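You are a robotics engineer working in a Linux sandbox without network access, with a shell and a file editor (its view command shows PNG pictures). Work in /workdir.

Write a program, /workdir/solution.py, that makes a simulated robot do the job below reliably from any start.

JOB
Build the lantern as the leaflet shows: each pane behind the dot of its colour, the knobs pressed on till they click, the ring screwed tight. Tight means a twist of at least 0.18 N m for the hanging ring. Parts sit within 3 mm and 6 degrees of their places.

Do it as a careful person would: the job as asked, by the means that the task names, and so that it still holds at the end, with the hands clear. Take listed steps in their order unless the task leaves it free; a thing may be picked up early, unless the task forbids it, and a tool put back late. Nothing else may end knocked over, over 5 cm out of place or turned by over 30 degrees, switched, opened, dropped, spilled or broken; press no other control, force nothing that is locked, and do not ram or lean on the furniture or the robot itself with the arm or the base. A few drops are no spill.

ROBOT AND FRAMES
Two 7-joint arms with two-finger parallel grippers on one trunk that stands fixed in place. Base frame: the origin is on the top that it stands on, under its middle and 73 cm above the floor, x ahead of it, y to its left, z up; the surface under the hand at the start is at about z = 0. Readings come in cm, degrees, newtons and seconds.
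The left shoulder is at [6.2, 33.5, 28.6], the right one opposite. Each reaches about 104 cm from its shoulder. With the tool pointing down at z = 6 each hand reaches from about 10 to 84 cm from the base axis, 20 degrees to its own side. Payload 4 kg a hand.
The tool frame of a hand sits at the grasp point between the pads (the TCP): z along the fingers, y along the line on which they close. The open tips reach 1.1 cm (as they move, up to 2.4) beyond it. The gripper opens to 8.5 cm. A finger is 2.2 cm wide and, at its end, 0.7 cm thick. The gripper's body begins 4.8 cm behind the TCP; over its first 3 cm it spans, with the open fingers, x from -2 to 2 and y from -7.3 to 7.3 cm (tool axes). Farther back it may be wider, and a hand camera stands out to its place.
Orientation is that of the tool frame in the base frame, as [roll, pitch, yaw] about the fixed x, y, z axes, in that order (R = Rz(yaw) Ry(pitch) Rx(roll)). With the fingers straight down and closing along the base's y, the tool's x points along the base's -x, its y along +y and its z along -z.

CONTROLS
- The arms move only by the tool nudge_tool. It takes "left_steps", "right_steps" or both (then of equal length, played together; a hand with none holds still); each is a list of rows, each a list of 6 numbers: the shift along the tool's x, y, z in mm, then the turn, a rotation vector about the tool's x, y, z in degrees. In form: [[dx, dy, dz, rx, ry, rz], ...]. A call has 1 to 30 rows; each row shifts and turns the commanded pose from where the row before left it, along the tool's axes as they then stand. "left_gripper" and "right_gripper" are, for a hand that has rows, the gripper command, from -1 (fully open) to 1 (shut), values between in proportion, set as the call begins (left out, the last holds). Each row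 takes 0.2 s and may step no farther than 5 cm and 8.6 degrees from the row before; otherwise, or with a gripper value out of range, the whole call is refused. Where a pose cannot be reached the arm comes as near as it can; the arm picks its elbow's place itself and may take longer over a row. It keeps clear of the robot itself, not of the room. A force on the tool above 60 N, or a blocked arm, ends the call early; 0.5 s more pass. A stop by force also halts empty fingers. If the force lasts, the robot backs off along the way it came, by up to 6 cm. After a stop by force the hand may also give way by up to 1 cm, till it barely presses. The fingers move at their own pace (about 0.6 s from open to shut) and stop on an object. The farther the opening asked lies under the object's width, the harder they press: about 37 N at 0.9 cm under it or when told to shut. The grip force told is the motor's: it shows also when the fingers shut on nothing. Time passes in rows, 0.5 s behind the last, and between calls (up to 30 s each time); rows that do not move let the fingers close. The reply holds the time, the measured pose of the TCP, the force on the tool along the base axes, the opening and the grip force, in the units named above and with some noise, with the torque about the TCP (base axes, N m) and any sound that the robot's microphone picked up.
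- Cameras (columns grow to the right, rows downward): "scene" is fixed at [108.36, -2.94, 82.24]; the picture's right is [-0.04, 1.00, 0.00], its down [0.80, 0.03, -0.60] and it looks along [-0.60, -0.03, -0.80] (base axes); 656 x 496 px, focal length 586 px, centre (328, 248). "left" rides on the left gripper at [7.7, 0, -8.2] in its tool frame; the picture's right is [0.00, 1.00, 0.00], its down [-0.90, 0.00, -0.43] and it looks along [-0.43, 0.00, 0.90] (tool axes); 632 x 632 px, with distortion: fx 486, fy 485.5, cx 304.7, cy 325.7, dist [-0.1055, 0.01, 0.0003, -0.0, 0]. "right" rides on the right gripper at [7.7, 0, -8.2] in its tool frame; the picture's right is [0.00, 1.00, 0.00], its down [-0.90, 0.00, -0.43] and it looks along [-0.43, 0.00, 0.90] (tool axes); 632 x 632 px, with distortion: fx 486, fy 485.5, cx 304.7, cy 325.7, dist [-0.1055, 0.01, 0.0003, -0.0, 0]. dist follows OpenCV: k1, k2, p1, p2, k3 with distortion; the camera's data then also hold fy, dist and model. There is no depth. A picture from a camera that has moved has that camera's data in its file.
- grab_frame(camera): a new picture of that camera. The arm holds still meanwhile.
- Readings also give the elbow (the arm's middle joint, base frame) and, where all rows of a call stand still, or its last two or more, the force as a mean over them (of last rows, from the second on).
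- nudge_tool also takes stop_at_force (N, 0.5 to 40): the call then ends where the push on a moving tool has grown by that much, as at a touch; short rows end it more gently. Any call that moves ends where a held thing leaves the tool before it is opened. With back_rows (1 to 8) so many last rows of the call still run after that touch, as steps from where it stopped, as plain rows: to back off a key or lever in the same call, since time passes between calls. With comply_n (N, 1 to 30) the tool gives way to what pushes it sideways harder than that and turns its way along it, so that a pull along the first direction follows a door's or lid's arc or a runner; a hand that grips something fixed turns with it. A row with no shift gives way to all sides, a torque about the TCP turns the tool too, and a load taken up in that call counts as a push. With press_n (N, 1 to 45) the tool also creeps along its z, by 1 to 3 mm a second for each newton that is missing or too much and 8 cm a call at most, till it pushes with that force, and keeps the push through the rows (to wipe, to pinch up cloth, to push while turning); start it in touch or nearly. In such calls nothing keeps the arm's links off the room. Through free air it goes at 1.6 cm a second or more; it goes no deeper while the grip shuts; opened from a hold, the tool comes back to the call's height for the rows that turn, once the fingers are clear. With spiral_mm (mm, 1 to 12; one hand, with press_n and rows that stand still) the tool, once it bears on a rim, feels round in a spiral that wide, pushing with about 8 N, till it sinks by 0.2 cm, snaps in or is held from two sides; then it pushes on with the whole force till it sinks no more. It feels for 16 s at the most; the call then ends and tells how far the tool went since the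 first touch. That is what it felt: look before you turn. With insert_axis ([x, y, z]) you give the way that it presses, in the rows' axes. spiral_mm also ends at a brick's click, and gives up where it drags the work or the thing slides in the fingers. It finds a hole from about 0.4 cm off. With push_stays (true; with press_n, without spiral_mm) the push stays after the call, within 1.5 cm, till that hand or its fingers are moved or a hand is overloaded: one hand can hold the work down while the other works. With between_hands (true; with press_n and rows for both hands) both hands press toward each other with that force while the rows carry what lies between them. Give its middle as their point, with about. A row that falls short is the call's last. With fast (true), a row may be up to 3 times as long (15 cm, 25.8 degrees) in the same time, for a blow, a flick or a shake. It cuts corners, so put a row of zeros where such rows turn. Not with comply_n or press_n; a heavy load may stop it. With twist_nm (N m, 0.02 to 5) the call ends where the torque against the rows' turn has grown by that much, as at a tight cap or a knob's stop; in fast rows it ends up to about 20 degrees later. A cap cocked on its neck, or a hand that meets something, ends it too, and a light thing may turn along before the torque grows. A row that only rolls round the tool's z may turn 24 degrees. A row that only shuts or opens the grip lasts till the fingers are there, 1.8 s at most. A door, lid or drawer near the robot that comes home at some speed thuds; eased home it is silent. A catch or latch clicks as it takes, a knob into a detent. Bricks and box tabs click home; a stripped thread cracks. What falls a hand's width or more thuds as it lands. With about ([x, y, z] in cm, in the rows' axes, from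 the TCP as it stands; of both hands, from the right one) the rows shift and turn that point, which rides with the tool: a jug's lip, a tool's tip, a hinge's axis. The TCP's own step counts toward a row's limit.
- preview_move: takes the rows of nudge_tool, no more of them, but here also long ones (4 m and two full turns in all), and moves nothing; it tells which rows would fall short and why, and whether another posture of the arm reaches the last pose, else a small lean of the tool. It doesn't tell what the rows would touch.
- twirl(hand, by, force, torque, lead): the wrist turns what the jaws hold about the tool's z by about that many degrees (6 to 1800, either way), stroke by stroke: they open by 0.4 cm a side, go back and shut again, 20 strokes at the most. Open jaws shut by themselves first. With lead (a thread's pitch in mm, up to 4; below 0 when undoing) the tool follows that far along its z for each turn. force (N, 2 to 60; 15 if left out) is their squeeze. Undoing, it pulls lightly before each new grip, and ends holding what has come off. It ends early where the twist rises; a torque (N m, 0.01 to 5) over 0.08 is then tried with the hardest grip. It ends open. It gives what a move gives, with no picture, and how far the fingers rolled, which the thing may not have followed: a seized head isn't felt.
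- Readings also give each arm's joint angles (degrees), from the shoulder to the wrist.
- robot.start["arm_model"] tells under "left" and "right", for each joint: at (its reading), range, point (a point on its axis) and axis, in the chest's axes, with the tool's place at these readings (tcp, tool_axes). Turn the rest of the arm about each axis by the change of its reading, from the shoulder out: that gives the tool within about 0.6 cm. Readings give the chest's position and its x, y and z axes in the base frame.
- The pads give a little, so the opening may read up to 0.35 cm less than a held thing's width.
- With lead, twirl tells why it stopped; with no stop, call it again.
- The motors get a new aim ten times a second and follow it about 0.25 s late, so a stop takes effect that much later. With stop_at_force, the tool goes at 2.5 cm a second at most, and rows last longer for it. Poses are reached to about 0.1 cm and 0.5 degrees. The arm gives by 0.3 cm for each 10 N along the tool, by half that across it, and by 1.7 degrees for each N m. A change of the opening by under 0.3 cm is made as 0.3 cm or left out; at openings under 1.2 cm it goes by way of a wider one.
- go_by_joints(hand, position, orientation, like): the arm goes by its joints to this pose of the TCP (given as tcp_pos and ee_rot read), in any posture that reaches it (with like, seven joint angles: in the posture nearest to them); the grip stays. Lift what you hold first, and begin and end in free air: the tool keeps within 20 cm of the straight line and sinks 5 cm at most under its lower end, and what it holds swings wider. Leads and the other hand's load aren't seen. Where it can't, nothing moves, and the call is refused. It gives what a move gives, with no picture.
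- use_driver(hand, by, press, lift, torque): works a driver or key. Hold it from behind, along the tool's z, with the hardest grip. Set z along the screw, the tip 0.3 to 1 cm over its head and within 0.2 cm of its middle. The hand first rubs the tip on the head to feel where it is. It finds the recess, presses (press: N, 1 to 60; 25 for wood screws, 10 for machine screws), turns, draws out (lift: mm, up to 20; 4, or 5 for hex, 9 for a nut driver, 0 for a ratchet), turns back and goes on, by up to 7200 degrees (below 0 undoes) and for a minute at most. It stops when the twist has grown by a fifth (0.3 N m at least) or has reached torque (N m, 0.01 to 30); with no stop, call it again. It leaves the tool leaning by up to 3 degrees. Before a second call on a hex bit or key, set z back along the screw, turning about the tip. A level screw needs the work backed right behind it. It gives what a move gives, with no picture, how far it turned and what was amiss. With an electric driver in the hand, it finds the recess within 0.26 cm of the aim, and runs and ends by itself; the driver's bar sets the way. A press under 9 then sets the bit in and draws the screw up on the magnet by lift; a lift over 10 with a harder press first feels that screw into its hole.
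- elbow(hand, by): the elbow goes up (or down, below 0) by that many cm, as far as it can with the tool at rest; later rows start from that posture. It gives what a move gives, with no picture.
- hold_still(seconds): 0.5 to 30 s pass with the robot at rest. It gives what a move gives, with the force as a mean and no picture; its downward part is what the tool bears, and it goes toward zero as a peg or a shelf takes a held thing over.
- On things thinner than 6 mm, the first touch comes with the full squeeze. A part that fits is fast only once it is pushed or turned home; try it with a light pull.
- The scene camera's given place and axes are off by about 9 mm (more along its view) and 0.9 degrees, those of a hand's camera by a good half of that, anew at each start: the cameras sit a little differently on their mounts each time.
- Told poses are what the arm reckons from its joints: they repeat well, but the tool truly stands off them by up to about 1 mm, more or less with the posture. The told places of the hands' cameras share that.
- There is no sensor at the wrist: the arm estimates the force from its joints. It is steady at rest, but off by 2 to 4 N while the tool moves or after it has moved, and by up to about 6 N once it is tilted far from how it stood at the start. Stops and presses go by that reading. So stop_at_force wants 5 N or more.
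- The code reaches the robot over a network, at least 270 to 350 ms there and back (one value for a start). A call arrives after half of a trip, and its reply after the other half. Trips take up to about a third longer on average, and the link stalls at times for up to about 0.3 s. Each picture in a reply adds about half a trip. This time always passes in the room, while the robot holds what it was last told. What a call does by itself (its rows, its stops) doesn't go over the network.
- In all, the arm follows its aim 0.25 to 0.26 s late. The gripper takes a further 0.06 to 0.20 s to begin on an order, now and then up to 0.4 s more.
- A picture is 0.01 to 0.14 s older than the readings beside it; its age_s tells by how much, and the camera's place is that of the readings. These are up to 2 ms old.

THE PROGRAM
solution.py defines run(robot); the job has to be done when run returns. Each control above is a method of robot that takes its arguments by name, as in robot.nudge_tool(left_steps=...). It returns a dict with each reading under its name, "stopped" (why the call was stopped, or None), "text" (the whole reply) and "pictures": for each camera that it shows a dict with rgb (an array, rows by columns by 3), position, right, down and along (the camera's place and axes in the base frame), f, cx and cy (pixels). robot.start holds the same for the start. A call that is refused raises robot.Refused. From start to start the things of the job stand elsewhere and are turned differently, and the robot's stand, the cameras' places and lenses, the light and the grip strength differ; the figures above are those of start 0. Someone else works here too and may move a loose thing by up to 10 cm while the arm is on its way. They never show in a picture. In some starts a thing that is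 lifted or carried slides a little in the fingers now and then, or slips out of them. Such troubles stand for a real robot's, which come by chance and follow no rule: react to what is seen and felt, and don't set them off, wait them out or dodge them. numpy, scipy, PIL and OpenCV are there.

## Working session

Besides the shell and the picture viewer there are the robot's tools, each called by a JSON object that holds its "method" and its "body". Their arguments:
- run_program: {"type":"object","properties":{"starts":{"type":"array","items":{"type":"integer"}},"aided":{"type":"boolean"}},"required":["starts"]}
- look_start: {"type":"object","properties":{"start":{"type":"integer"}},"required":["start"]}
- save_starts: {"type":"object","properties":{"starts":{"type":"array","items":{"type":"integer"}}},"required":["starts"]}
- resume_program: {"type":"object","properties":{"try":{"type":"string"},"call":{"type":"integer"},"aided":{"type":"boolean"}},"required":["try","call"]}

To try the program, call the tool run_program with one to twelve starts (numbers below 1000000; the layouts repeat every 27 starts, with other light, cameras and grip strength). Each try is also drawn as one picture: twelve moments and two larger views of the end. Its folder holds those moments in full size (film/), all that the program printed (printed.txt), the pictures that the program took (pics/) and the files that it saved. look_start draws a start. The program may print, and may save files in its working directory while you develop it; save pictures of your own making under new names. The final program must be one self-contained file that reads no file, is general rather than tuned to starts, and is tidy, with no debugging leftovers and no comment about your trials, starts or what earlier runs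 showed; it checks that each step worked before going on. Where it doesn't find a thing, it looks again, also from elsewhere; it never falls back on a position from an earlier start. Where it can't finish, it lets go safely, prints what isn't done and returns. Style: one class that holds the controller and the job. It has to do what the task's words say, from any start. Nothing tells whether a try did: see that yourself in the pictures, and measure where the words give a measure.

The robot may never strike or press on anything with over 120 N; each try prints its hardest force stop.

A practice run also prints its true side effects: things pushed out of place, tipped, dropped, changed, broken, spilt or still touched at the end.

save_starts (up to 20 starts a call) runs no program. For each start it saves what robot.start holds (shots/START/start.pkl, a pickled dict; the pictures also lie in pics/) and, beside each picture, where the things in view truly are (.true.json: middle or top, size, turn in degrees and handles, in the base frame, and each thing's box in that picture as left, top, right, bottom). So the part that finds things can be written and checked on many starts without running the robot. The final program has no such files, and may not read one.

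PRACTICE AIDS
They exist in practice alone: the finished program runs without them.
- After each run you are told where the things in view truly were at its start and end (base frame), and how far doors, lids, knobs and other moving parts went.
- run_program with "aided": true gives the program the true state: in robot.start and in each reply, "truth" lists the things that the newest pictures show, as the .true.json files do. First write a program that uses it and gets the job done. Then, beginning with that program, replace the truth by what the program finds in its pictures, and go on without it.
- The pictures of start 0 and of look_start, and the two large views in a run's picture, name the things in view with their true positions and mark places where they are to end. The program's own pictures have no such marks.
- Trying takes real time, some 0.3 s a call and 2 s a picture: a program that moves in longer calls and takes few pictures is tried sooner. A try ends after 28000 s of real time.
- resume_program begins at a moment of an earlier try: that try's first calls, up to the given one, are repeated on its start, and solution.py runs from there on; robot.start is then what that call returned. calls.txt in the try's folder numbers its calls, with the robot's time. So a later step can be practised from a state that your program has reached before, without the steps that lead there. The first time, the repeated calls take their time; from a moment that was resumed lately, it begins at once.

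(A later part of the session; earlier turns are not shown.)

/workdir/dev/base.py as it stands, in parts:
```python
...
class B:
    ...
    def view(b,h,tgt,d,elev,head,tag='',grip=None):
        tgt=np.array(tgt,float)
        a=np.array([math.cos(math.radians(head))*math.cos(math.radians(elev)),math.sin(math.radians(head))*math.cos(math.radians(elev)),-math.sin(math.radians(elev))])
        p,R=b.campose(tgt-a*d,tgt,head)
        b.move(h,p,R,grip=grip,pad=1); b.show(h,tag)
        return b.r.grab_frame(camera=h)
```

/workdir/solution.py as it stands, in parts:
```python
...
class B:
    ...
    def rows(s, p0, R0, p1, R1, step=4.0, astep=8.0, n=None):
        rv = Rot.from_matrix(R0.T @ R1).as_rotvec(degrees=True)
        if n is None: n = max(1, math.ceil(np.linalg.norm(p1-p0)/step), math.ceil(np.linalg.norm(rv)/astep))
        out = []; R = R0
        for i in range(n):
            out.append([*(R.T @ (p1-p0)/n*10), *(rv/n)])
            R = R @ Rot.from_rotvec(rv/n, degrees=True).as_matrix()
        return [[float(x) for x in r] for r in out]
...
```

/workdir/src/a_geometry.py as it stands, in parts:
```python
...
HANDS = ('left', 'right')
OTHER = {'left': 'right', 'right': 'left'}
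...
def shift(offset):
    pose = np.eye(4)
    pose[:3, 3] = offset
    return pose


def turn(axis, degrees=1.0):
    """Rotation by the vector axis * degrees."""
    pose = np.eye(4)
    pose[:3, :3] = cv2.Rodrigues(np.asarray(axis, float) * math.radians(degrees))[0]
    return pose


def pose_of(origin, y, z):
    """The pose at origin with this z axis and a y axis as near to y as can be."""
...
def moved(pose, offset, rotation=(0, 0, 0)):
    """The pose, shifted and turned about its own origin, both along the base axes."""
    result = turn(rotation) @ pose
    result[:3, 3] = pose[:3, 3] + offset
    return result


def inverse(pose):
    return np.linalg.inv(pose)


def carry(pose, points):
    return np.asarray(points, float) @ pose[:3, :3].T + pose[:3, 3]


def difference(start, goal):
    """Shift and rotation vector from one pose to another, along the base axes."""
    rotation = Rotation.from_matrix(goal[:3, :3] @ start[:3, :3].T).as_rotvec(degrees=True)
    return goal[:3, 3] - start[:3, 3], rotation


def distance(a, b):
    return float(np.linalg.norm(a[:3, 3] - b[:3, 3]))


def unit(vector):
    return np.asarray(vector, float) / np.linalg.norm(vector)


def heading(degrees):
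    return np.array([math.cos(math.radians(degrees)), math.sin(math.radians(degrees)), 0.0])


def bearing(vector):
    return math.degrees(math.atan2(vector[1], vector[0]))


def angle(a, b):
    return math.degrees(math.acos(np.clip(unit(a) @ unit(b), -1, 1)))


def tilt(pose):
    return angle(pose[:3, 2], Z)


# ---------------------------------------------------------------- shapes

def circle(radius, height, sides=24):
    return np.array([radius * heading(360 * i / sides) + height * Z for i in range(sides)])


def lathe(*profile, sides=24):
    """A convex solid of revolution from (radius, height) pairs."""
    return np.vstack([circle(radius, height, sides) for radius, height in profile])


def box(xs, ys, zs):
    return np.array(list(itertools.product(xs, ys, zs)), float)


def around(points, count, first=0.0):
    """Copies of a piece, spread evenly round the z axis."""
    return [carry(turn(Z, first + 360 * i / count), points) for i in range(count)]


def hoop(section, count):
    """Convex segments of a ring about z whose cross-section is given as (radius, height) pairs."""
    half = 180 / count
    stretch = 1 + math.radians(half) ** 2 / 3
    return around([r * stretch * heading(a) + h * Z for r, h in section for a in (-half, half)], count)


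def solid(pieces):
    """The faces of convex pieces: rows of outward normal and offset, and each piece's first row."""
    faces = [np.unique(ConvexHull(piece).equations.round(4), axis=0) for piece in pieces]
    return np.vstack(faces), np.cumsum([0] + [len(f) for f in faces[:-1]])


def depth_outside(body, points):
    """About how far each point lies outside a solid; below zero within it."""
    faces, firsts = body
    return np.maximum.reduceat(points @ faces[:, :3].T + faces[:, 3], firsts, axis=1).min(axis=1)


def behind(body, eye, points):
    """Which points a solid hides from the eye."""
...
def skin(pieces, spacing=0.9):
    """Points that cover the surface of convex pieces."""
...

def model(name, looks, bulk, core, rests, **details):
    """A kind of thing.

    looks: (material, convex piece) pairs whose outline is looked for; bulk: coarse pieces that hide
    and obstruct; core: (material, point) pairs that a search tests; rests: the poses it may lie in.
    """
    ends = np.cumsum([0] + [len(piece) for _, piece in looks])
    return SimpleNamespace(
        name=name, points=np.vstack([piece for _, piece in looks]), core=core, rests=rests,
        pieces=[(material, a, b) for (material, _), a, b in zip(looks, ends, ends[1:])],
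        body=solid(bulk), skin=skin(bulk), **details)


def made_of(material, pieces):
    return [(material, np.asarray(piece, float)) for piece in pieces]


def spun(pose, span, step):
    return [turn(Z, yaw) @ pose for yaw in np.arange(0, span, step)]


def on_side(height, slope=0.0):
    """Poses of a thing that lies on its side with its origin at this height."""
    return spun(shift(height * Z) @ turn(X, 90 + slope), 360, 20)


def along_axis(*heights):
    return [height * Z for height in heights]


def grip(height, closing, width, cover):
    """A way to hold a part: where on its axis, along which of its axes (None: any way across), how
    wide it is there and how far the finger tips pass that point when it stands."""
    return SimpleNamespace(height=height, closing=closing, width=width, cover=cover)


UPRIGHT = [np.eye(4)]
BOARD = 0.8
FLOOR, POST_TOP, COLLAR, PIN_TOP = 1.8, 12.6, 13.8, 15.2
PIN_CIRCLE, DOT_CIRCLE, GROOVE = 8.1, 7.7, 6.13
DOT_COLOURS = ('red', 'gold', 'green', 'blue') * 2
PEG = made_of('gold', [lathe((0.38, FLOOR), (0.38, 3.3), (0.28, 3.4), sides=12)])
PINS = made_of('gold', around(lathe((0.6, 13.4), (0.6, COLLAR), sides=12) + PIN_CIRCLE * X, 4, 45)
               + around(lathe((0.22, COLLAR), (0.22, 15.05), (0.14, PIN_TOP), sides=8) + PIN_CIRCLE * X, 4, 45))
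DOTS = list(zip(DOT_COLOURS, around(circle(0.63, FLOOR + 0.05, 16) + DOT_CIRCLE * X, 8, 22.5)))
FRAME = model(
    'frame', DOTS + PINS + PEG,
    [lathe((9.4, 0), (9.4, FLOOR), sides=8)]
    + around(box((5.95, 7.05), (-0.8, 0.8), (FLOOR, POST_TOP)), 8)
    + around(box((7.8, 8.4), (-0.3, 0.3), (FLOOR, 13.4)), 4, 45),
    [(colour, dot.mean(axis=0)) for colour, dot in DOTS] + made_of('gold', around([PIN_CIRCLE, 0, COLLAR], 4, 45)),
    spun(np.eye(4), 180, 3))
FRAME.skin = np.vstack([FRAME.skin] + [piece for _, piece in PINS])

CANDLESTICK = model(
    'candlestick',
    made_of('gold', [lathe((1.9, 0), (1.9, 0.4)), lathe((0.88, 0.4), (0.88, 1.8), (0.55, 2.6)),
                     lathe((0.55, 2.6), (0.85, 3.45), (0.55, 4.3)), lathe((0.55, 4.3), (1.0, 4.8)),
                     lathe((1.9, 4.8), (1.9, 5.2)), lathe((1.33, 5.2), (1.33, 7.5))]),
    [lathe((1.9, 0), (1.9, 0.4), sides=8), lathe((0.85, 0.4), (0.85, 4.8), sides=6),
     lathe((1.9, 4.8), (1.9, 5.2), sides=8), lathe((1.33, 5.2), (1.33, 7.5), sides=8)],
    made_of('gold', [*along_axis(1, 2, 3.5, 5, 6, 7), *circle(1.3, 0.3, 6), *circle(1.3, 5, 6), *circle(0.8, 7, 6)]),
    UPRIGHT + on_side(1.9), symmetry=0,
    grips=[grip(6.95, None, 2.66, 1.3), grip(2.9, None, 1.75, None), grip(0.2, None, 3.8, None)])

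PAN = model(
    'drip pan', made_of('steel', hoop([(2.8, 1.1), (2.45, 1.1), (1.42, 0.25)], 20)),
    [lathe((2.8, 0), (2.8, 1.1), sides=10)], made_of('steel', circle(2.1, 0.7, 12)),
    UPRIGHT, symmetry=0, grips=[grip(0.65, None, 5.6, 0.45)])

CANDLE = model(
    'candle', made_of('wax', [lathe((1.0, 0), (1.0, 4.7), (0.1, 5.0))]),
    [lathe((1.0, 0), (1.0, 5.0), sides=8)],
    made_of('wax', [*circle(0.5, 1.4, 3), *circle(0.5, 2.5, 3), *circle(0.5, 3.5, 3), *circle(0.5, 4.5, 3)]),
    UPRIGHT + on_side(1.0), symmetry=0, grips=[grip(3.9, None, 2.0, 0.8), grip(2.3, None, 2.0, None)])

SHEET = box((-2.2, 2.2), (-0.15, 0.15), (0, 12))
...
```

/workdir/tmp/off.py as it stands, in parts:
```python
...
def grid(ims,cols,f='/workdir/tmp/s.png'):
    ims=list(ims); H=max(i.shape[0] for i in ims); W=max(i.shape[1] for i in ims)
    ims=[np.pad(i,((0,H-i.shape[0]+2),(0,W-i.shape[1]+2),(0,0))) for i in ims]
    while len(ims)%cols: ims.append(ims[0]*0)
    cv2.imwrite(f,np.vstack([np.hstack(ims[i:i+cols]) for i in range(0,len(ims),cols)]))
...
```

View /workdir/tmp/s.png

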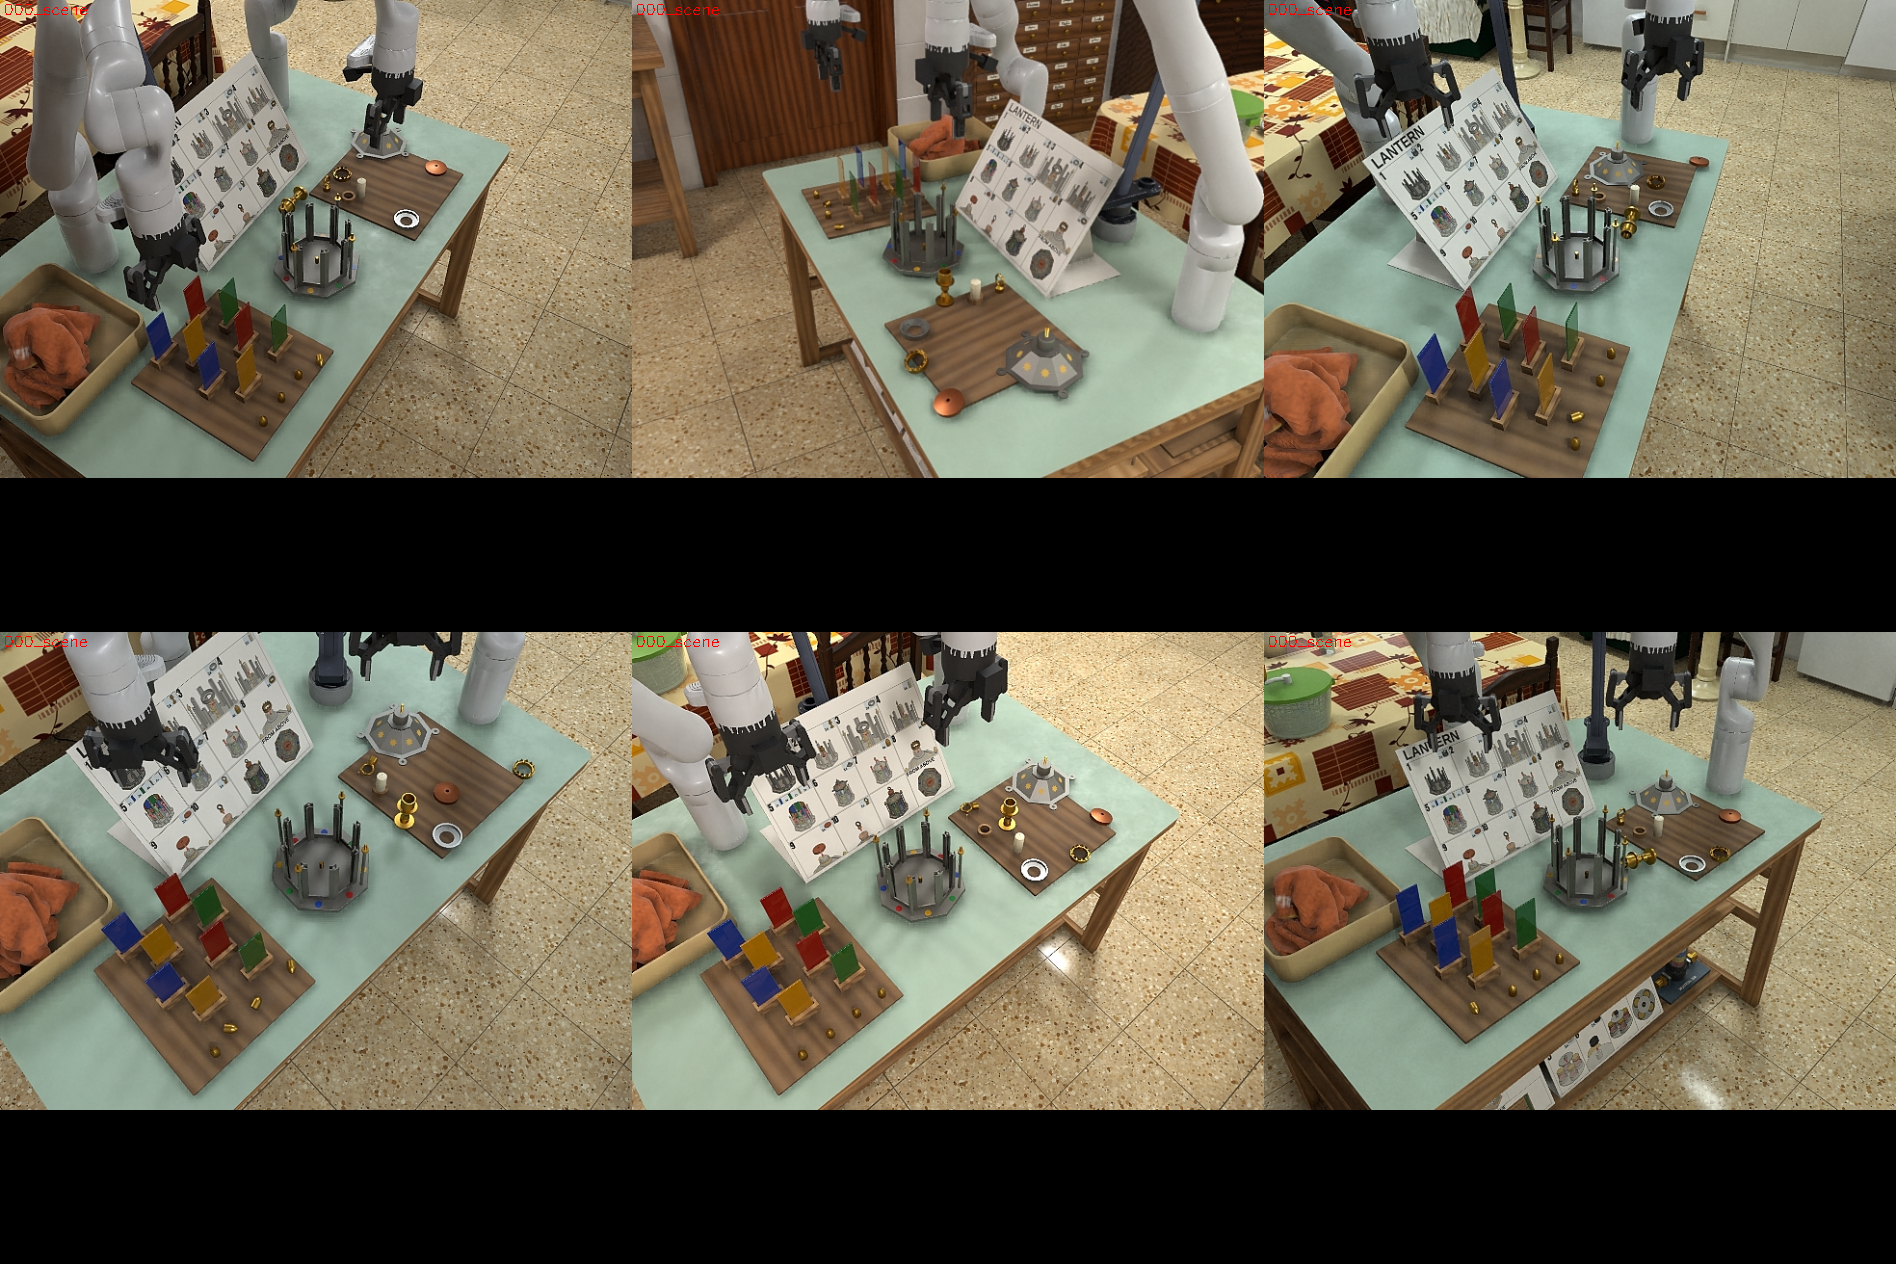

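```bash
cd /workdir && python3 - <<'E'
import re
s=open('src/a_geometry.py').read()
s=s.replace('''def tilt(pose):
    return angle(pose[:3, 2], Z)
''','''def tilt(pose):
    return angle(pose[:3, 2], Z)


def levelled(pose, height):
    """The pose, set upright at this height."""
    return shift([*pose[:2, 3], height]) @ turn(Z, bearing(pose[:3, 0]))


def between(start, goal, share):
    offset, rotation = difference(start, goal)
    return moved(start, offset * share, rotation * share)
''')
s=s.replace('''    rotation = Rotation.from_matrix(goal[:3, :3] @ start[:3, :3].T).as_rotvec(degrees=True)
''','''    rotation = np.degrees(cv2.Rodrigues(goal[:3, :3] @ start[:3, :3].T)[0][:, 0])
''')
a=s.index('def model('); b=s.index('def made_of')
s=s[:a]+'''def shape(bulk, spacing=0.9):
    """Something that hides and obstructs, made of convex pieces."""
    return SimpleNamespace(bulk=bulk, corners=np.vstack(bulk), body=solid(bulk), skin=skin(bulk, spacing))


def model(name, looks, bulk, core, rests, opaque=False, **details):
    """A kind of thing.

    looks: (material, convex piece) pairs whose outline is looked for; bulk: its coarse shape, which
    hides some of that outline if opaque; core: (material, point) pairs that a search tests; rests:
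    the poses it may lie in.
    """
    ends = np.cumsum([0] + [len(piece) for _, piece in looks])
    return SimpleNamespace(
        name=name, points=np.vstack([piece for _, piece in looks]), core=core, rests=rests, opaque=opaque,
        pieces=[(material, a, b) for (material, _), a, b in zip(looks, ends, ends[1:])],
        **vars(shape(bulk)), **details)


'''+s[b:]
a=s.index('UPRIGHT = ')
s=s[:a]+'''UPRIGHT = [np.eye(4)]
BOARD = 0.8
FLOOR, POST_TOP, COLLAR, PIN_TOP = 1.8, 12.6, 13.8, 15.2
PIN_CIRCLE, DOT_CIRCLE, GROOVE = 8.1, 7.7, 6.13
COLOURS = ('red', 'gold', 'green', 'blue')
PEG = lathe((0.38, FLOOR), (0.38, 3.3), (0.28, 3.4), sides=12)
PINS = (around(lathe((0.6, 13.4), (0.6, COLLAR), sides=12) + PIN_CIRCLE * X, 4, 45)
        + around(lathe((0.22, COLLAR), (0.22, 15.05), (0.14, PIN_TOP), sides=8) + PIN_CIRCLE * X, 4, 45))
DOTS = list(zip(COLOURS * 2, around(circle(0.63, FLOOR + 0.05, 16) + DOT_CIRCLE * X, 8, 22.5)))
FRAME = model(
    'frame', DOTS + made_of('gold', PINS + [PEG]),
    [lathe((9.4, 0), (9.4, FLOOR), sides=8)]
    + around(box((5.95, 7.05), (-0.8, 0.8), (FLOOR, POST_TOP)), 8)
    + around(lathe((0.35, FLOOR), (0.35, 13.4), (0.2, PIN_TOP), sides=4) + PIN_CIRCLE * X, 4, 45),
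    [(colour, dot.mean(axis=0)) for colour, dot in DOTS] + made_of('gold', around([PIN_CIRCLE, 0, COLLAR], 4, 45)),
    spun(np.eye(4), 180, 3), opaque=True, symmetry=180)

CANDLESTICK = model(
    'candlestick',
    made_of('gold', [lathe((1.9, 0), (1.9, 0.4)), lathe((0.88, 0.4), (0.88, 1.8), (0.55, 2.6)),
                     lathe((0.55, 2.6), (0.85, 3.45), (0.55, 4.3)), lathe((0.55, 4.3), (1.0, 4.8)),
                     lathe((1.9, 4.8), (1.9, 5.2)), lathe((1.33, 5.2), (1.33, 7.5))]),
    [lathe((1.9, 0), (1.9, 0.4), sides=8), lathe((0.85, 0.4), (0.85, 4.8), sides=6),
     lathe((1.9, 4.8), (1.9, 5.2), sides=8), lathe((1.33, 5.2), (1.33, 7.5), sides=8)],
    made_of('gold', [*along_axis(1, 2, 3.5, 5, 6, 7), *circle(1.3, 0.3, 6), *circle(1.3, 5, 6), *circle(0.8, 7, 6)]),
    UPRIGHT + on_side(1.9), symmetry=0,
    grips=[grip(6.85, None, 2.66, 1.2), grip(2.9, None, 1.75, 0.9)])

PAN = model(
    'drip pan', made_of('steel', hoop([(2.8, 1.1), (2.45, 1.1), (1.42, 0.25)], 20)),
    [lathe((2.8, 0), (2.8, 1.1), sides=10)], made_of('steel', circle(2.1, 0.7, 12)),
    UPRIGHT, symmetry=0, grips=[grip(0.65, None, 5.6, 0.45)])

CANDLE = model(
    'candle', made_of('wax', [lathe((1.0, 0), (1.0, 4.7), (0.1, 5.0))]),
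    [lathe((1.0, 0), (1.0, 5.0), sides=8)],
    made_of('wax', [*circle(0.5, 1.4, 3), *circle(0.5, 2.5, 3), *circle(0.5, 3.5, 3), *circle(0.5, 4.5, 3)]),
    UPRIGHT + on_side(1.0), symmetry=0, grips=[grip(3.9, None, 2.0, 0.8), grip(2.5, None, 2.0, 0.8)])

SHEET = box((-2.2, 2.2), (-0.15, 0.15), (0, 12))
PANES = {colour: model(
    f'{colour} pane'.replace('gold', 'yellow'), made_of(colour, [SHEET]), [SHEET],
    made_of(colour, box((-1.7, 0, 1.7), (0,), (3, 6, 9, 10.5, 11.6))),
    spun(np.eye(4), 180, 10) + on_side(0.15), symmetry=180, grips=[grip(11.0, Y, 0.3, 0.8)])
    for colour in COLOURS}
HOLDER = shape([box((-2.9, 2.9), (-1.0, 1.0), (0, 2.0))])

STAR = [shift([4.39, 0, 1.7]) @ turn(Y, 42) @ turn(Z, 45 * i) for i in range(4)]
STARS = [piece for pose in STAR
         for piece in around(carry(pose, [0.85 * X, 0.41 * Y, -0.85 * X, -0.41 * Y]), 8, 22.5)]
STUD = lathe((0.29, 6.2), (0.29, 8.25), (0.2, 8.4), sides=12)
SHELL = [lathe((7.35, 0), (7.35, 0.3), sides=8), lathe((6.1, 0.3), (2.3, 3.4), sides=8),
         lathe((2.6, 3.4), (2.6, 3.8), sides=8)]
ROOF = model(
    'roof', made_of('gold', STARS + [STUD]) + made_of('steel', SHELL + [lathe((1.55, 3.8), (1.55, 6.2))] + around(
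        lathe((0.9, 0), (0.9, 0.3), sides=16) + PIN_CIRCLE * X, 4, 45)),
    SHELL + [lathe((1.55, 3.8), (1.55, 6.2), sides=8), lathe((0.3, 6.2), (0.3, 8.4), sides=4)]
    + around(lathe((0.9, 0), (0.9, 0.3), sides=6) + PIN_CIRCLE * X, 4, 45),
    made_of('gold', around([4.39, 0, 1.7], 8, 22.5) + along_axis(7.3))
    + made_of('steel', around([6.3, 0, 0.3], 8, 22.5) + around([8.6, 0, 0.3], 4, 45) + around([7.6, 0, 0.3], 4, 45)),
    spun(np.eye(4), 90, 5), opaque=True, symmetry=90, grips=[grip(5.2, None, 3.1, 1.0)])

KNOB = model(
    'knob', made_of('gold', [lathe((0.75, 0), (0.75, 1.2), (0.6, 1.6), (0.33, 1.95), (0.05, 2.15))]),
    [lathe((0.75, 0), (0.75, 1.3), (0.2, 2.1), sides=6)],
    made_of('gold', [*circle(0.5, 0.3, 4), *circle(0.5, 1.1, 4), *along_axis(1.8)]),
    UPRIGHT + on_side(0.75), symmetry=0, grips=[grip(0.95, None, 1.5, 0.55), grip(1.15, None, 1.5, 0.55)])

TOOTH = [[r, y, 1.0] for r in (1.75, 2.05) for y in (-0.42, 0.42)] + [[1.75, 0, 1.7], [2.05, 0, 1.7]]
CROWN = model(
    'crown', made_of('gold', hoop([(1.65, 0), (2.12, 0), (2.12, 1), (1.65, 1)], 16) + around(TOOTH, 12)),
    hoop([(1.65, 0), (2.0, 0), (2.0, 1.5), (1.65, 1.5)], 8), made_of('gold', circle(1.9, 0.8, 12)),
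    spun(np.eye(4), 30, 10), symmetry=0, grips=[grip(0.65, None, 4.24, 0.45)])

HOOD = model(
    'smoke hood', made_of('copper', [lathe((2.6, 0), (2.6, 0.6), (0.35, 1.2))]),
    [lathe((2.6, 0), (2.6, 0.6), (0.4, 1.2), sides=10)], made_of('copper', [*circle(2.1, 0.6, 8), *circle(1, 0.8, 4)]),
    UPRIGHT, symmetry=0, grips=[grip(0.4, None, 5.2, 0.28)])

LOOP = shift(3.05 * Z) @ turn(X, 90)
RING = model(
    'ring', made_of('gold', [lathe((0.9, 0), (0.9, 1.2), (0.5, 1.75))] + [
        carry(LOOP, piece) for piece in hoop([(1.2 + x, y) for x, y, _ in circle(0.24, 0, 8)], 12)]),
    [lathe((0.9, 0), (0.9, 1.2), (0.5, 1.75), sides=6), carry(LOOP, lathe((1.44, -0.22), (1.44, 0.22), sides=8))],
    made_of('gold', [*circle(0.5, 0.3, 4), *circle(0.5, 1.1, 4), *carry(LOOP, circle(1.2, 0, 10))]),
    spun(np.eye(4), 180, 20) + on_side(1.0, 10), symmetry=180,
    grips=[grip(3.3, Y, 0.48, 1.0), grip(3.05, X, 2.88, 0.5)])


def seat(step, kind, pose, depth, host):
    """A place in the frame: the leaflet's step, what goes there, how deep it slides on, and onto what."""
    return SimpleNamespace(step=step, kind=kind, pose=pose, depth=depth, host=host)


SEATS = [
    seat(2, CANDLESTICK, shift(FLOOR * Z), 1.6, FRAME),
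    seat(3, PAN, shift((FLOOR + 5.2) * Z), 2.3, CANDLESTICK),
    seat(4, CANDLE, shift((FLOOR + 5.5) * Z), 2.0, CANDLESTICK),
    *[seat(5, PANES[colour], turn(Z, 22.5 + 45 * i) @ shift([GROOVE, 0, FLOOR]) @ turn(Z, 90), POST_TOP - FLOOR, FRAME)
      for i, colour in enumerate(COLOURS * 2)],
    seat(6, ROOF, shift(COLLAR * Z), PIN_TOP - COLLAR, FRAME),
    *[seat(7, KNOB, shift(PIN_CIRCLE * heading(45 + 90 * i) + (COLLAR + 0.3) * Z), 1.1, FRAME) for i in range(4)],
    seat(8, CROWN, shift((COLLAR + 3.8) * Z), 2.4, ROOF),
    seat(9, HOOD, shift((COLLAR + 6.2) * Z), 2.2, ROOF),
    seat(10, RING, shift((COLLAR + 7.4) * Z), 1.0, ROOF)]
'''
open('src/a_geometry.py','w').write(s)
E
cat > src/b_vision.py <<'E'


# ---------------------------------------------------------------- the hand

OPEN = 8.5
CAMERA_MOUNT = pose_of([7.7, 0, -8.2], np.array([-0.9, 0, -0.43]), [-0.43, 0, 0.9])


def finger_reach(width):
    """How far the finger tips pass the TCP at this opening."""
    return math.sqrt(5.75 ** 2 - (width / 2 - 0.55) ** 2) - 3.32


@functools.lru_cache(maxsize=None)
def hand_shape(millimetres):
    inner, tip = millimetres / 20, finger_reach(millimetres / 10)
    finger = [box((-1.1, 1.1), (inner, inner + 0.75), (tip - 3.8, tip)),
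              np.vstack([box((-0.8, 0.8), (inner + 0.5, inner + 1.2), (tip - 1.2,)),
                         box((-1.3, 1.3), (inner + 0.1, inner + 1.6), (tip - 4.0,))]),
              np.vstack([box((-1.95, 1.95), (inner, inner + 1.6), (tip - 4.4,)),
                         box((-1.3, 1.3), (inner + 3.3,), (tip - 4.8, tip - 6.0)),
                         box((-1.95, 1.95), (0.8, 6.8), (-9.0,))])]
    front = finger + [piece * [1, -1, 1] for piece in finger] + [box((-3.2, 3.2), (-3.0, 3.0), (-9.0, -6.2))]
    back = [lathe((4.9, -9.0), (4.9, -36.0), sides=8), box((3.0, 10.4), (-2.8, 2.8), (-13.5, -7.2))]
    return SimpleNamespace(**vars(shape(front + back, 3.0)), front=shape(front, 3.0), tips=np.vstack(front[0:6:3]))


def gripper(width):
    """The hand in its tool frame at an opening: fingers, links and body in front, then wrist and camera."""
    return hand_shape(round(10 * float(np.clip(width, 0, OPEN))))


# ---------------------------------------------------------------- pictures

TABLE_TINT = np.array([0.875, 1.0, 0.9], np.float32)
CELL = 0.4
GRID = np.stack(np.meshgrid(np.arange(0, 100, CELL), np.arange(-76, 64, CELL), [0.0], indexing='ij'), axis=-1)[:, :, 0]
MATERIALS = {
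    'gold': lambda warm, yellow, light: ramp(yellow, 0.22, 0.42) * band(warm, 0.02, 0.38, 0.1),
    'red': lambda warm, yellow, light: ramp(warm - 1.5 * np.maximum(yellow, 0), 0.06, 0.3),
    'green': lambda warm, yellow, light: ramp(-warm, 0.15, 0.33) * ramp(yellow, 0.08, 0.2),
    'blue': lambda warm, yellow, light: ramp(-yellow, 0.06, 0.28) * ramp(warm, 0.1, 0.0),
    'copper': lambda warm, yellow, light: ramp(warm, 0.27, 0.37) * ramp(yellow, 0.03, 0.1),
    'wax': lambda warm, yellow, light: (
        band(warm, -0.02, 0.07, 0.05) * band(yellow, 0.06, 0.18, 0.04) * ramp(light, 0.5, 0.8)),
    'steel': lambda warm, yellow, light: (
        band(warm, -0.06, 0.04, 0.05) * ramp(yellow, 0.08, 0.03) * ramp(light, 0.4, 0.7)),
    'table': lambda warm, yellow, light: (
        band(warm, -0.17, -0.09, 0.04) * band(yellow, 0.06, 0.15, 0.04) * ramp(light, 0.4, 0.6)),
    'wood': lambda warm, yellow, light: (
        band(warm, 0.17, 0.3, 0.04) * band(yellow, 0.1, 0.22, 0.05) * ramp(light, 0.8, 0.65)),
    'paper': lambda warm, yellow, light: (
        band(warm, -0.03, 0.06, 0.04) * band(yellow, -0.03, 0.06, 0.04) * ramp(light, 0.55, 0.8)),
}


def ramp(values, zero, one):
    return np.clip((values - zero) / (one - zero), 0, 1)


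def band(values, low, high, soft):
    return ramp(values, low - soft, low) * ramp(values, high + soft, high)


def table_colour(rgb):
    """The mean colour of the mint table top in a picture, or None if little of it shows."""
    pixels = cv2.blur(rgb, (5, 5))[::4, ::4].reshape(-1, 3).astype(np.float32) + 1
    red, blue = pixels[:, 0] / pixels[:, 1], pixels[:, 2] / pixels[:, 1]
    mint = (red > 0.76) & (red < 0.945) & (blue > 0.76) & (blue < 1.0) & (pixels[:, 1] > 95)
    return np.median(pixels[mint], axis=0) if mint.mean() > 0.08 else None


def likeness(view, material):
    """For each pixel, from 0 to 1, how much it looks like a material."""
    if material not in view.maps:
        r, g, b = cv2.split(cv2.GaussianBlur(view.rgb.astype(np.float32), (3, 3), 0.6) * view.gain)
        top = np.maximum(np.maximum(r, g), b) + 0.04
        view.maps[material] = MATERIALS[material]((r - g) / top, (g - b) / top, g).astype(np.float32)
    return view.maps[material]


def project(view, points, camera=None):
    """Base-frame points in pixels of an ideal lens, counted from the picture's centre."""
    camera = view.camera if camera is None else camera
    local = (points - camera[:3, 3]) @ camera[:3, :3]
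    return view.focus * local[..., :2] / np.maximum(local[..., 2:], 0.5)


def to_pixels(view, ideal):
    k1, k2, p1, p2, _ = view.distortion
    x, y = np.moveaxis(ideal / view.focus, -1, 0)
    r2 = np.minimum(x * x + y * y, 2.0)
    scale = 1 + k1 * r2 + k2 * r2 * r2
    bent = [x * scale + 2 * p1 * x * y + p2 * (r2 + 2 * x * x), y * scale + p1 * (r2 + 2 * y * y) + 2 * p2 * x * y]
    return (np.stack(bent, axis=-1) * view.focus + view.centre).astype(np.float32)


def sample(image, pixels):
    """The image's values at a 2-D array of pixel places; zero outside it."""
    return cv2.remap(image, pixels, None, cv2.INTER_LINEAR)


def uncovered(view, screens):
    """Where a picture shows none of these (shape, pose) pairs."""
    free = np.ones(view.rgb.shape[:2], np.uint8)
    for thing, pose in screens + view.screens:
        for piece in thing.bulk:
            pixels = to_pixels(view, project(view, carry(pose, piece))).clip(-3000, 3000)
            cv2.fillConvexPoly(free, cv2.convexHull(pixels.round().astype(np.int32)), 0)
    return cv2.erode(free, np.ones((7, 7))).astype(np.float32)


def outline(view, kind, pose, spacing=3.0):
    """Points of a thing's outline in a picture: in its own frame, with normals and materials."""
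    ideal = project(view, carry(pose, kind.points)).clip(-2000, 2000)
    corner = np.clip(ideal.min(axis=0), -450, 450) - 4
    size = (np.clip(ideal.max(axis=0), -450, 450) + 5 - corner).astype(int)
    ideal = (ideal - corner).astype(np.float32)
    materials = list(dict.fromkeys(material for material, _, _ in kind.pieces))
    masks = np.zeros((len(materials), size[1] * 2, size[0] * 2), np.uint8)
    edges = []
    for material, first, last in kind.pieces:
        hull = cv2.convexHull(ideal[first:last], returnPoints=False)[:, 0] + first
        cv2.fillConvexPoly(masks[materials.index(material)], (ideal[hull] * 32).astype(np.int32), 1, shift=4)
        edges += zip(hull, [*hull[1:], hull[0]], itertools.repeat(materials.index(material)))
    a, b, numbers = np.array(edges).T
    step = ideal[b] - ideal[a]
    length = np.minimum(np.linalg.norm(step, axis=1), 1000)
    ends = np.cumsum(length)
    places = np.arange(spacing / 2, ends[-1], spacing)
    edge = np.searchsorted(ends, places)
    share = 1 - (ends[edge] - places)[:, None] / length[edge, None]
    normals = step[edge, ::-1] * [1, -1] / np.linalg.norm(step[edge], axis=1)[:, None]
    column, row = np.round(2 * (ideal[a[edge]] + share * step[edge] + 1.2 * normals)).astype(int).T
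    keep = (column >= 0) & (row >= 0) & (column < masks.shape[2]) & (row < masks.shape[1])
    keep[keep] = masks[numbers[edge][keep], row[keep], column[keep]] == 0
    points = kind.points[a[edge]] * (1 - share) + kind.points[b[edge]] * share
    return points[keep], normals[keep], np.array(materials)[numbers[edge][keep]]


def match_edges(view, kind, pose, reach, screens):
    """Looks across a thing's expected outline, up to reach cm, for the edge of its material."""
    points, normals, materials = outline(view, kind, pose)
    world = carry(pose, points)
    ideal = project(view, world)
    pixels = to_pixels(view, ideal)
    keep = np.all((pixels > 6) & (pixels < np.array(view.rgb.shape[1::-1]) - 7), axis=1)
    for thing, place in screens + view.screens + [(kind, pose)] * kind.opaque:
        local = inverse(place)
        keep[keep] = ~behind(thing.body, carry(local, view.camera[:3, 3]), carry(local, world[keep]))
    points, normals, materials, ideal = points[keep], normals[keep], materials[keep], ideal[keep]
    zoom = view.focus[0] / distance(view.camera, pose)
    reach = int(np.clip(round(reach * zoom), 3, 24))
    offsets = np.arange(-reach - 3, reach + 4.0)
    profiles = np.zeros((len(points), len(offsets)), np.float32)
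    lines = to_pixels(view, ideal[:, None] + normals[:, None] * offsets[:, None])
    for material in set(materials):
        profiles[materials == material] = sample(likeness(view, material), lines[materials == material])
    fall = ndimage.correlate1d(profiles, np.array([0.4, 0.6, 0, -0.6, -0.4]), axis=1)[:, 2:-2]
    best = np.argmax(fall[:, 1:-1] * (1 - 0.4 * np.abs(offsets[3:-3]) / (reach + 1)), axis=1)
    before, peak, after = (fall[np.arange(len(best)), best + i] for i in range(3))
    offset = best - reach + np.clip((after - before) / (2 * np.maximum(2 * peak - before - after, 1e-3)), -0.5, 0.5)
    weight = ramp(peak, 0.15, 0.45)
    return SimpleNamespace(view=view, points=points, normals=normals, reach=reach, weight=weight,
                           found=ideal + normals * offset[:, None],
                           borne=weight * ramp(np.abs(offset) / max(1, 0.04 * zoom), 2.5, 1.2))


def misfit(match, pose, camera=None):
    """How many pixels the outline at a pose lies off the matched edges."""
    return np.sum((project(match.view, carry(pose, match.points), camera) - match.found) * match.normals, axis=1)


def robust_fit(errors, weights, values, slack, scale):
    """Gauss-Newton steps that shrink errors(values), heed outliers little and keep values near zero."""
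    for _ in range(3):
        error = errors(values)
        slopes = np.column_stack([(errors(values + 0.01 * e) - error) / 0.01 for e in np.eye(len(values))])
        weighted = slopes.T * (0.3 * weights / (1 + (error / scale) ** 2) ** 2)
        stiffness = np.diag(1 / np.square(slack))
        values = values - np.linalg.solve(weighted @ slopes + stiffness, weighted @ error + stiffness @ values)
    return values


def agreement(views, kind, pose, screens, reach=0.12):
    """The share of a thing's visible outline that the pictures bear out."""
    borne = np.concatenate([match_edges(view, kind, pose, reach, screens).borne for view in views])
    return float(borne.sum() / (len(borne) + 8))


def fit(views, kind, pose, slack, screens, axes=np.eye(3), reach=0.7):
    """Fits a thing's pose to pictures. slack: how far it may well shift along and turn about axes."""
    def posed(values):
        return moved(pose, axes @ values[:3], axes @ values[3:])

    values = np.zeros(6)
    for span in np.geomspace(reach, 0.1, 5):
        matches = [match_edges(view, kind, posed(values), span, screens) for view in views]
        values = robust_fit(
            lambda v: np.concatenate([misfit(m, posed(v)) for m in matches]), np.concatenate([m.weight for m in matches]),
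            values, slack, np.concatenate([np.full(len(m.weight), 0.5 * m.reach) for m in matches]))
    return posed(values), agreement(views, kind, posed(values), screens)


def window(centre, radius):
    """The part of the grid round a point."""
    return GRID[np.abs(GRID[:, 0, 0] - centre[0]) < radius][:, np.abs(GRID[0, :, 1] - centre[1]) < radius]


def cells(points):
    """The grid cells under points."""
    index = np.round((np.asarray(points)[..., :2] - GRID[0, 0, :2]) / CELL).astype(int)
    return tuple(np.moveaxis(np.clip(index, 0, np.array(GRID.shape[:2]) - 1), -1, 0))


def disc(radius):
    size = 2 * round(radius / CELL) + 1
    return cv2.getStructuringElement(cv2.MORPH_ELLIPSE, (size, size))


def layers(views, grid, screens):
    """Returns layer(material, level): a map that tells for each cell of a grid, at the height
    level * CELL, how much the pictures agree on that material there."""
    masks = [uncovered(view, screens) for view in views]

    @functools.lru_cache(maxsize=None)
    def layer(material, level):
        pixels = [to_pixels(view, project(view, grid + level * CELL * Z)) for view in views]
        seen = [sample(mask, places) for mask, places in zip(masks, pixels)]
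        votes = sum(sample(likeness(view, material), p) * s for view, p, s in zip(views, pixels, seen))
        return votes / np.maximum(sum(seen), min(2, len(views)))
    return layer


def guesses(layer, grid, kind, region, supports):
    """Poses within a region of a grid where a thing's core points lie in its materials, best first."""
    found = []
    for rest, support in itertools.product(kind.rests, supports):
        score = np.zeros(region.shape, np.float32)
        for material, point in kind.core:
            i, j, level = np.round((carry(rest, point) + support * Z) / CELL).astype(int)
            score += np.roll(layer(material, level), (-i, -j), axis=(0, 1))
        score = cv2.GaussianBlur(score, (3, 3), 0.6) * region / len(kind.core)
        for _ in range(3):
            i, j = np.unravel_index(np.argmax(score), score.shape)
            found.append((score[i, j], shift(grid[i, j] + support * Z) @ rest))
            score[max(i - 5, 0):i + 6, max(j - 5, 0):j + 6] = 0
    return [pose for score, pose in sorted(found, key=lambda f: -f[0]) if score > 0.25]


def fit_at_rest(views, kind, pose, screens, reach=0.7):
    """Fits a loose thing, taking it to stand level on the table or a board unless it clearly does not."""
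    pose, quality = fit(views, kind, pose, (1, 1, 0.5, 10, 10, 20), screens, reach=reach)
    support = BOARD if pose[2, 3] > BOARD / 2 else 0.0
    if tilt(pose) < 12 and abs(pose[2, 3] - support) < 0.6:
        level, borne = fit(views, kind, levelled(pose, support), (1, 1, 0.03, 0.01, 0.01, 20), screens, reach=0.3)
        if borne > quality - 0.06:
            return level, borne
    return pose, quality


def detect(views, kind, grid, region, screens, supports=(0.0, BOARD)):
    """The pose within a region of a grid at which a thing best explains the pictures, and how well."""
    poses = guesses(layers(views, grid, screens), grid, kind, region, supports)[:40]
    poses.sort(key=lambda pose: -agreement(views, kind, pose, screens, 0.3))
    fits = [fit_at_rest(views, kind, pose, screens) for pose in poses[:5]]
    return max(fits, key=lambda found: found[1], default=(None, 0.0))


def blobs(mask, least_area):
    """The connected patches of a grid mask that cover at least this many square cm."""
    labels, count = ndimage.label(mask)
    return [labels == i for i in range(1, count + 1) if np.sum(labels == i) * CELL ** 2 >= least_area]


def hull_of(mask):
    filled = np.zeros(mask.shape, np.uint8)
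    if mask.any():
        cv2.fillConvexPoly(filled, cv2.convexHull(cv2.findNonZero(mask.astype(np.uint8))), 1)
    return filled > 0


def opened(mask, radius):
    return cv2.morphologyEx(mask.astype(np.uint8), cv2.MORPH_OPEN, disc(radius)) > 0


def chart(views, screens):
    """Maps the table: its extent, where it is bare, and how high boards and bulky things stand on it."""
    layer = layers(views, GRID, screens)
    nothing = np.zeros(GRID.shape[:2], bool)
    bare = layer('table', 0) > 0.3
    top = hull_of(functools.reduce(np.logical_or, blobs(opened(bare, 0.8), 120), nothing))
    wood = cv2.blur(layer('wood', 2), (5, 5)) > 0.4
    boards = functools.reduce(np.logical_or, map(hull_of, blobs(opened(wood & top, 1.2), 150)), nothing)
    taken = nothing.copy()
    for thing, pose in screens:
        under = nothing.copy()
        under[cells(carry(pose, thing.corners))] = True
        taken |= hull_of(under)
    bulky = opened(top & ~bare & ~boards & ~taken, 4.0)
    heights = BOARD * cv2.erode(boards.astype(np.uint8), disc(1.0)) + 12.0 * bulky
    for patch in blobs(bulky, 0):
        if layer('paper', 0)[patch].mean() > 0.2:
            heights[patch] = 26.0
    return SimpleNamespace(top=top, bare=bare & top, heights=heights)
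E
```

```text
(no output)
```

```bash
cd /workdir && cat > src/c_arm.py <<'E'


# ---------------------------------------------------------------- the arm

WRIST = 31.0
LOWEST_JOINTS = np.array([-165, -120, -170, 14, -170, 12, -165])
HIGHEST_JOINTS = np.array([165, 120, 170, 141, 170, 113, 165])


def read_arm(start, hand):
    """An arm's joint axes in the base frame."""
    told = start['arm_model'][hand]
    chest = pose_of(start['chest position'], *np.array(start['chest axes'], float)[1:])
    points = carry(chest, told['point'])
    return SimpleNamespace(
        at=told['at'], points=points, axes=[unit(chest[:3, :3] @ axis) for axis in told['axis']],
        shoulder=np.array([*points[0, :2], points[1, 2]]),
        tool=chest @ pose_of(told['tcp'], *np.array(told['tool_axes'], float)[1:]))


def forward(arm, joints):
    """The tool's pose at these joint angles, with each joint's axis and a point on it."""
    pose, axes, points = np.eye(4), [], []
    for axis, point, at, joint in zip(arm.axes, arm.points, arm.at, joints):
        axes.append(pose[:3, :3] @ axis)
        points.append(carry(pose, point))
        step = turn(axis, joint - at)
        step[:3, 3] = point - step[:3, :3] @ point
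        pose = pose @ step
    return pose @ arm.tool, np.array(axes), np.array(points)


def wrist_from_shoulder(arm, tool):
    return tool[:3, 3] - WRIST * tool[:3, 2] - arm.shoulder


def solve(arm, tool):
    """Joint angles with the elbow up that reach a tool pose well within their limits, or None."""
    wrist = wrist_from_shoulder(arm, tool)
    if not 22 < np.linalg.norm(wrist) < 74:
        return None
    joints = np.array([np.sign(arm.axes[0][2]) * bearing(wrist), 30, 0, 80, 0, 70, 0])
    pose, axes, _ = forward(arm, joints)
    joints[6] = bearing(tool[:3, 0] @ pose[:3, :3]) * np.sign(axes[6] @ pose[:3, 2])
    used = [0, 1, 3, 4, 5, 6]
    for _ in range(25):
        pose, axes, points = forward(arm, joints)
        offset, rotation = difference(pose, tool)
        error = np.concatenate([offset, 20 * np.radians(rotation)])
        if np.abs(error).max() < 0.05:
            joints = (joints + 180) % 360 - 180
            return joints if np.all((LOWEST_JOINTS < joints) & (joints < HIGHEST_JOINTS)) else None
        slopes = np.hstack([np.cross(axes, pose[:3, 3] - points), 20 * axes])[used]
        step = np.degrees(np.linalg.solve(slopes @ slopes.T + np.eye(6), slopes @ error))
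        joints[used] += step * min(1, 30 / np.abs(step).max())
    return None


def strain(arm, tool):
    """How near to its limits the arm comes at a tool pose: 0 when at ease, infinite out of reach."""
    joints = solve(arm, tool)
    if joints is None:
        return math.inf
    return float(np.sum(ramp(np.minimum(joints - LOWEST_JOINTS, HIGHEST_JOINTS - joints), 25, 0) ** 2))


def rows_between(start, goal, pace, swing=6.0):
    """Rows for nudge_tool that lead straight from one tool pose to another and come to rest there."""
    offset, rotation = difference(start, goal)
    count = math.ceil(max(np.linalg.norm(offset) / pace, np.linalg.norm(rotation) / swing, 1))
    axes = [between(start, goal, i / count)[:3, :3] for i in range(count)]
    return [(np.concatenate([10 * offset @ a, rotation @ a]) / count).tolist() for a in axes] + [[0.0] * 6]


def gap(thing, pose, points):
    """The least distance, up to 3 cm, between a shape at a pose and some points."""
    local = carry(inverse(pose), points)
    near = np.all((local > thing.corners.min(axis=0) - 3) & (local < thing.corners.max(axis=0) + 3), axis=1)
    return float(depth_outside(thing.body, local[near]).min(initial=3.0))


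def headroom(thing, pose, heights):
    """How far a shape at a pose stays above a height map."""
    points = carry(pose, np.vstack([thing.skin, thing.corners]))
    return float(np.min(points[:, 2] - heights[cells(points)]))


def backed(tool, length):
    return tool @ shift(-length * Z)


def raised(pose, height):
    return moved(pose, height * Z)


def stands(pose):
    return tilt(pose) < 40
E
cat > src/d_job.py <<'E'


# ---------------------------------------------------------------- the job

TOUCH = 7.0
SURE = 0.5
ATTEMPTS = 8
LEANS = (0, 15, -15, 30, -30, 45, -45, 60, -60)


class LanternBuilder:
    """Finds the parts, fits them in the leaflet's order and checks each one. A step that goes wrong
    raises RuntimeError and is begun again from a new look."""

    def __init__(self, robot):
        self.robot, self.reading = robot, robot.start
        self.arms = {hand: read_arm(robot.start, hand) for hand in HANDS}
        self.mounts = {camera: np.eye(4) for camera in (*HANDS, 'scene')}
        self.gains = {camera: np.full(3, 1 / 160, np.float32) for camera in self.mounts}
        self.hand = None
        self.table = SimpleNamespace(heights=np.full(GRID.shape[:2], 26.0))
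        self.lookouts = []
        self.frame = None
        self.parts, self.holders = [], []
        self.load = None

    # ------------------------------------------------------------ what is where

    @property
    def arm(self):
        return self.arms[self.hand]

    @property
    def tool(self):
        pose = shift(self.reading[f'{self.hand}_tcp_pos'])
        pose[:3, :3] = Rotation.from_euler('xyz', self.reading[f'{self.hand}_ee_rot'], degrees=True).as_matrix()
        return pose

    @property
    def width(self):
        return self.reading[f'{self.hand}_grip_width']

    @property
    def joints(self):
        return np.array(self.reading[f'{self.hand}_joint angles'])

    def fitted(self, kind=None):
        """The frame and the parts that sit in it, or those of one kind."""
        things = [self.frame] * bool(self.frame) + [part for part in self.parts if part.seat]
        return [thing for thing in things if kind is None or thing.kind is kind]

    def screens(self, but=None):
        """The known things as (shape, pose) pairs."""
        if self.load:
            self.load.part.pose = self.tool @ self.load.hold
        things = [self.frame] * bool(self.frame) + self.parts
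        return [(thing.kind, thing.pose) for thing in things if thing is not but and thing.pose is not None]

    def obstacles(self, but=None):
        """Points that cover the known things."""
        things = self.screens(but) + [(HOLDER, pose) for pose in self.holders]
        return np.vstack([np.zeros((0, 3))] + [carry(pose, thing.skin) for thing, pose in things])

    def lantern_top(self):
        return max((carry(thing.pose, thing.kind.corners)[:, 2].max() for thing in self.fitted()), default=PIN_TOP)

    def nearest_hands(self, point):
        return sorted(HANDS, key=lambda hand: np.linalg.norm(self.arms[hand].shoulder - point))

    # ------------------------------------------------------------ moving

    def call(self, control, **arguments):
        try:
            self.reading = getattr(self.robot, control)(**arguments)
        except self.robot.Refused as refusal:
            raise RuntimeError(f'a move was refused: {refusal}') from refusal
        return self.reading['stopped']

    def play(self, rows, **options):
        """Plays rows with the working hand; returns why they stopped early, if they did."""
        for first in range(0, len(rows), 30):
            if self.call('nudge_tool', **{f'{self.hand}_steps': rows[first:first + 30]}, **options):
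                break
        return self.reading['stopped']

    def feel(self, goal, force=TOUCH, pace=0.5):
        """Moves straight toward a pose until something resists; tells whether something did."""
        return bool(self.play(rows_between(self.tool, goal, pace), stop_at_force=force))

    def move(self, goal, guarded=False):
        """Moves straight to a pose where nothing should be in the way."""
        if self.feel(goal, 10, 1.5) if guarded else self.play(rows_between(self.tool, goal, 2.0)):
            raise RuntimeError(f'a move was cut short: {self.reading["stopped"]}')

    def settle(self, goal, point=(0, 0, 0)):
        """Corrects the tool's pose until a point of its frame is where a goal pose would have it."""
        for _ in range(4):
            miss = carry(goal, point) - carry(self.tool, point)
            if np.linalg.norm(miss[:2]) < 0.035 and abs(miss[2]) < 0.1:
                return
            self.move(moved(self.tool, miss))

    def jaws(self, width):
        command = float(np.clip(1 - 2 * width / OPEN, -1, 1))
        self.play([[0.0] * 6] * 3, **{f'{self.hand}_gripper': command})

    def carried(self):
        """The hand and its load as (shape, pose in the tool frame) pairs."""
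        return [(gripper(self.width), np.eye(4))] + ([(self.load.part.kind, self.load.hold)] if self.load else [])

    def way_up(self, arm, tool, height, shapes):
        """Two poses that take shapes from a tool pose up to a height: straight up as far as the arm
        goes, then in toward the shoulder. None if it cannot."""
        rise = max(0, height - min(carry(tool @ hold, thing.corners)[:, 2].min() for thing, hold in shapes))
        inward = -unit(wrist_from_shoulder(arm, tool) * [1, 1, 0])
        straight = (raised(tool, step) for step in np.linspace(rise, 0, math.ceil(rise / 2) + 1))
        pulled = (moved(tool, rise * Z + pull * inward) for pull in (0, 2, -2, 4, -4, 6, 8, 11, 14, 18, 23, 30))
        way = [next((pose for pose in poses if solve(arm, pose) is not None), None) for poses in (straight, pulled)]
        return None if way[1] is None else [tool if way[0] is None else way[0], way[1]]

    def is_clear(self, poses, shapes, points, margin):
        return all(gap(thing, pose @ hold, points) > margin and headroom(thing, pose @ hold, self.table.heights) > margin
                   for pose in poses for thing, hold in shapes)

    def route(self, goal):
        """The lowest ways up from here and from a goal between which the joints can swing freely."""
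        shapes, points = self.carried(), self.obstacles(self.load and self.load.part)
        for height in np.arange(self.lantern_top() + 3, 45, 4):
            up, down = (self.way_up(self.arm, pose, height, shapes) for pose in (self.tool, goal))
            if up and down:
                swing = np.linspace(solve(self.arm, up[1]), solve(self.arm, down[1]), 16)
                if self.is_clear([forward(self.arm, joints)[0] for joints in swing], shapes, points, 2.0):
                    return up, down
        raise RuntimeError('there is no free way for the arm')

    def travel(self, goal, stay_aloft=False):
        """Takes the hand over everything to a pose, or only to the top of the way down to it."""
        up, down = self.route(goal)
        for pose in up:
            if distance(self.tool, pose) > 0.5:
                self.move(pose)
        rotation = Rotation.from_matrix(down[1][:3, :3]).as_euler('xyz', degrees=True)
        if self.call('go_by_joints', hand=self.hand, position=down[1][:3, 3].tolist(), orientation=rotation.tolist(),
                     like=solve(self.arm, down[1]).tolist()):
            raise RuntimeError(f'a swing was cut short: {self.reading["stopped"]}')
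        for pose in [] if stay_aloft else [down[0], goal]:
            if distance(self.tool, pose) > 0.5:
                self.move(pose, guarded=True)

    def park(self):
        side = np.sign(self.arm.shoulder[1])
        place = self.arm.shoulder * [1, 1, 0] + 38 * heading(35 * side) + 40 * Z
        self.travel(pose_of(place, heading(35 * side + 90), -Z))

    def use(self, hand):
        """Makes this the working hand, with the other one out of its way."""
        if self.hand not in (hand, None):
            self.park()
        self.hand = hand

    # ------------------------------------------------------------ looking

    def look(self, camera=None):
        camera = camera or self.hand
        picture = self.robot.grab_frame(camera=camera)['pictures'][camera]
        colour = table_colour(picture['rgb'])
        if colour is not None:
            self.gains[camera] = TABLE_TINT / colour
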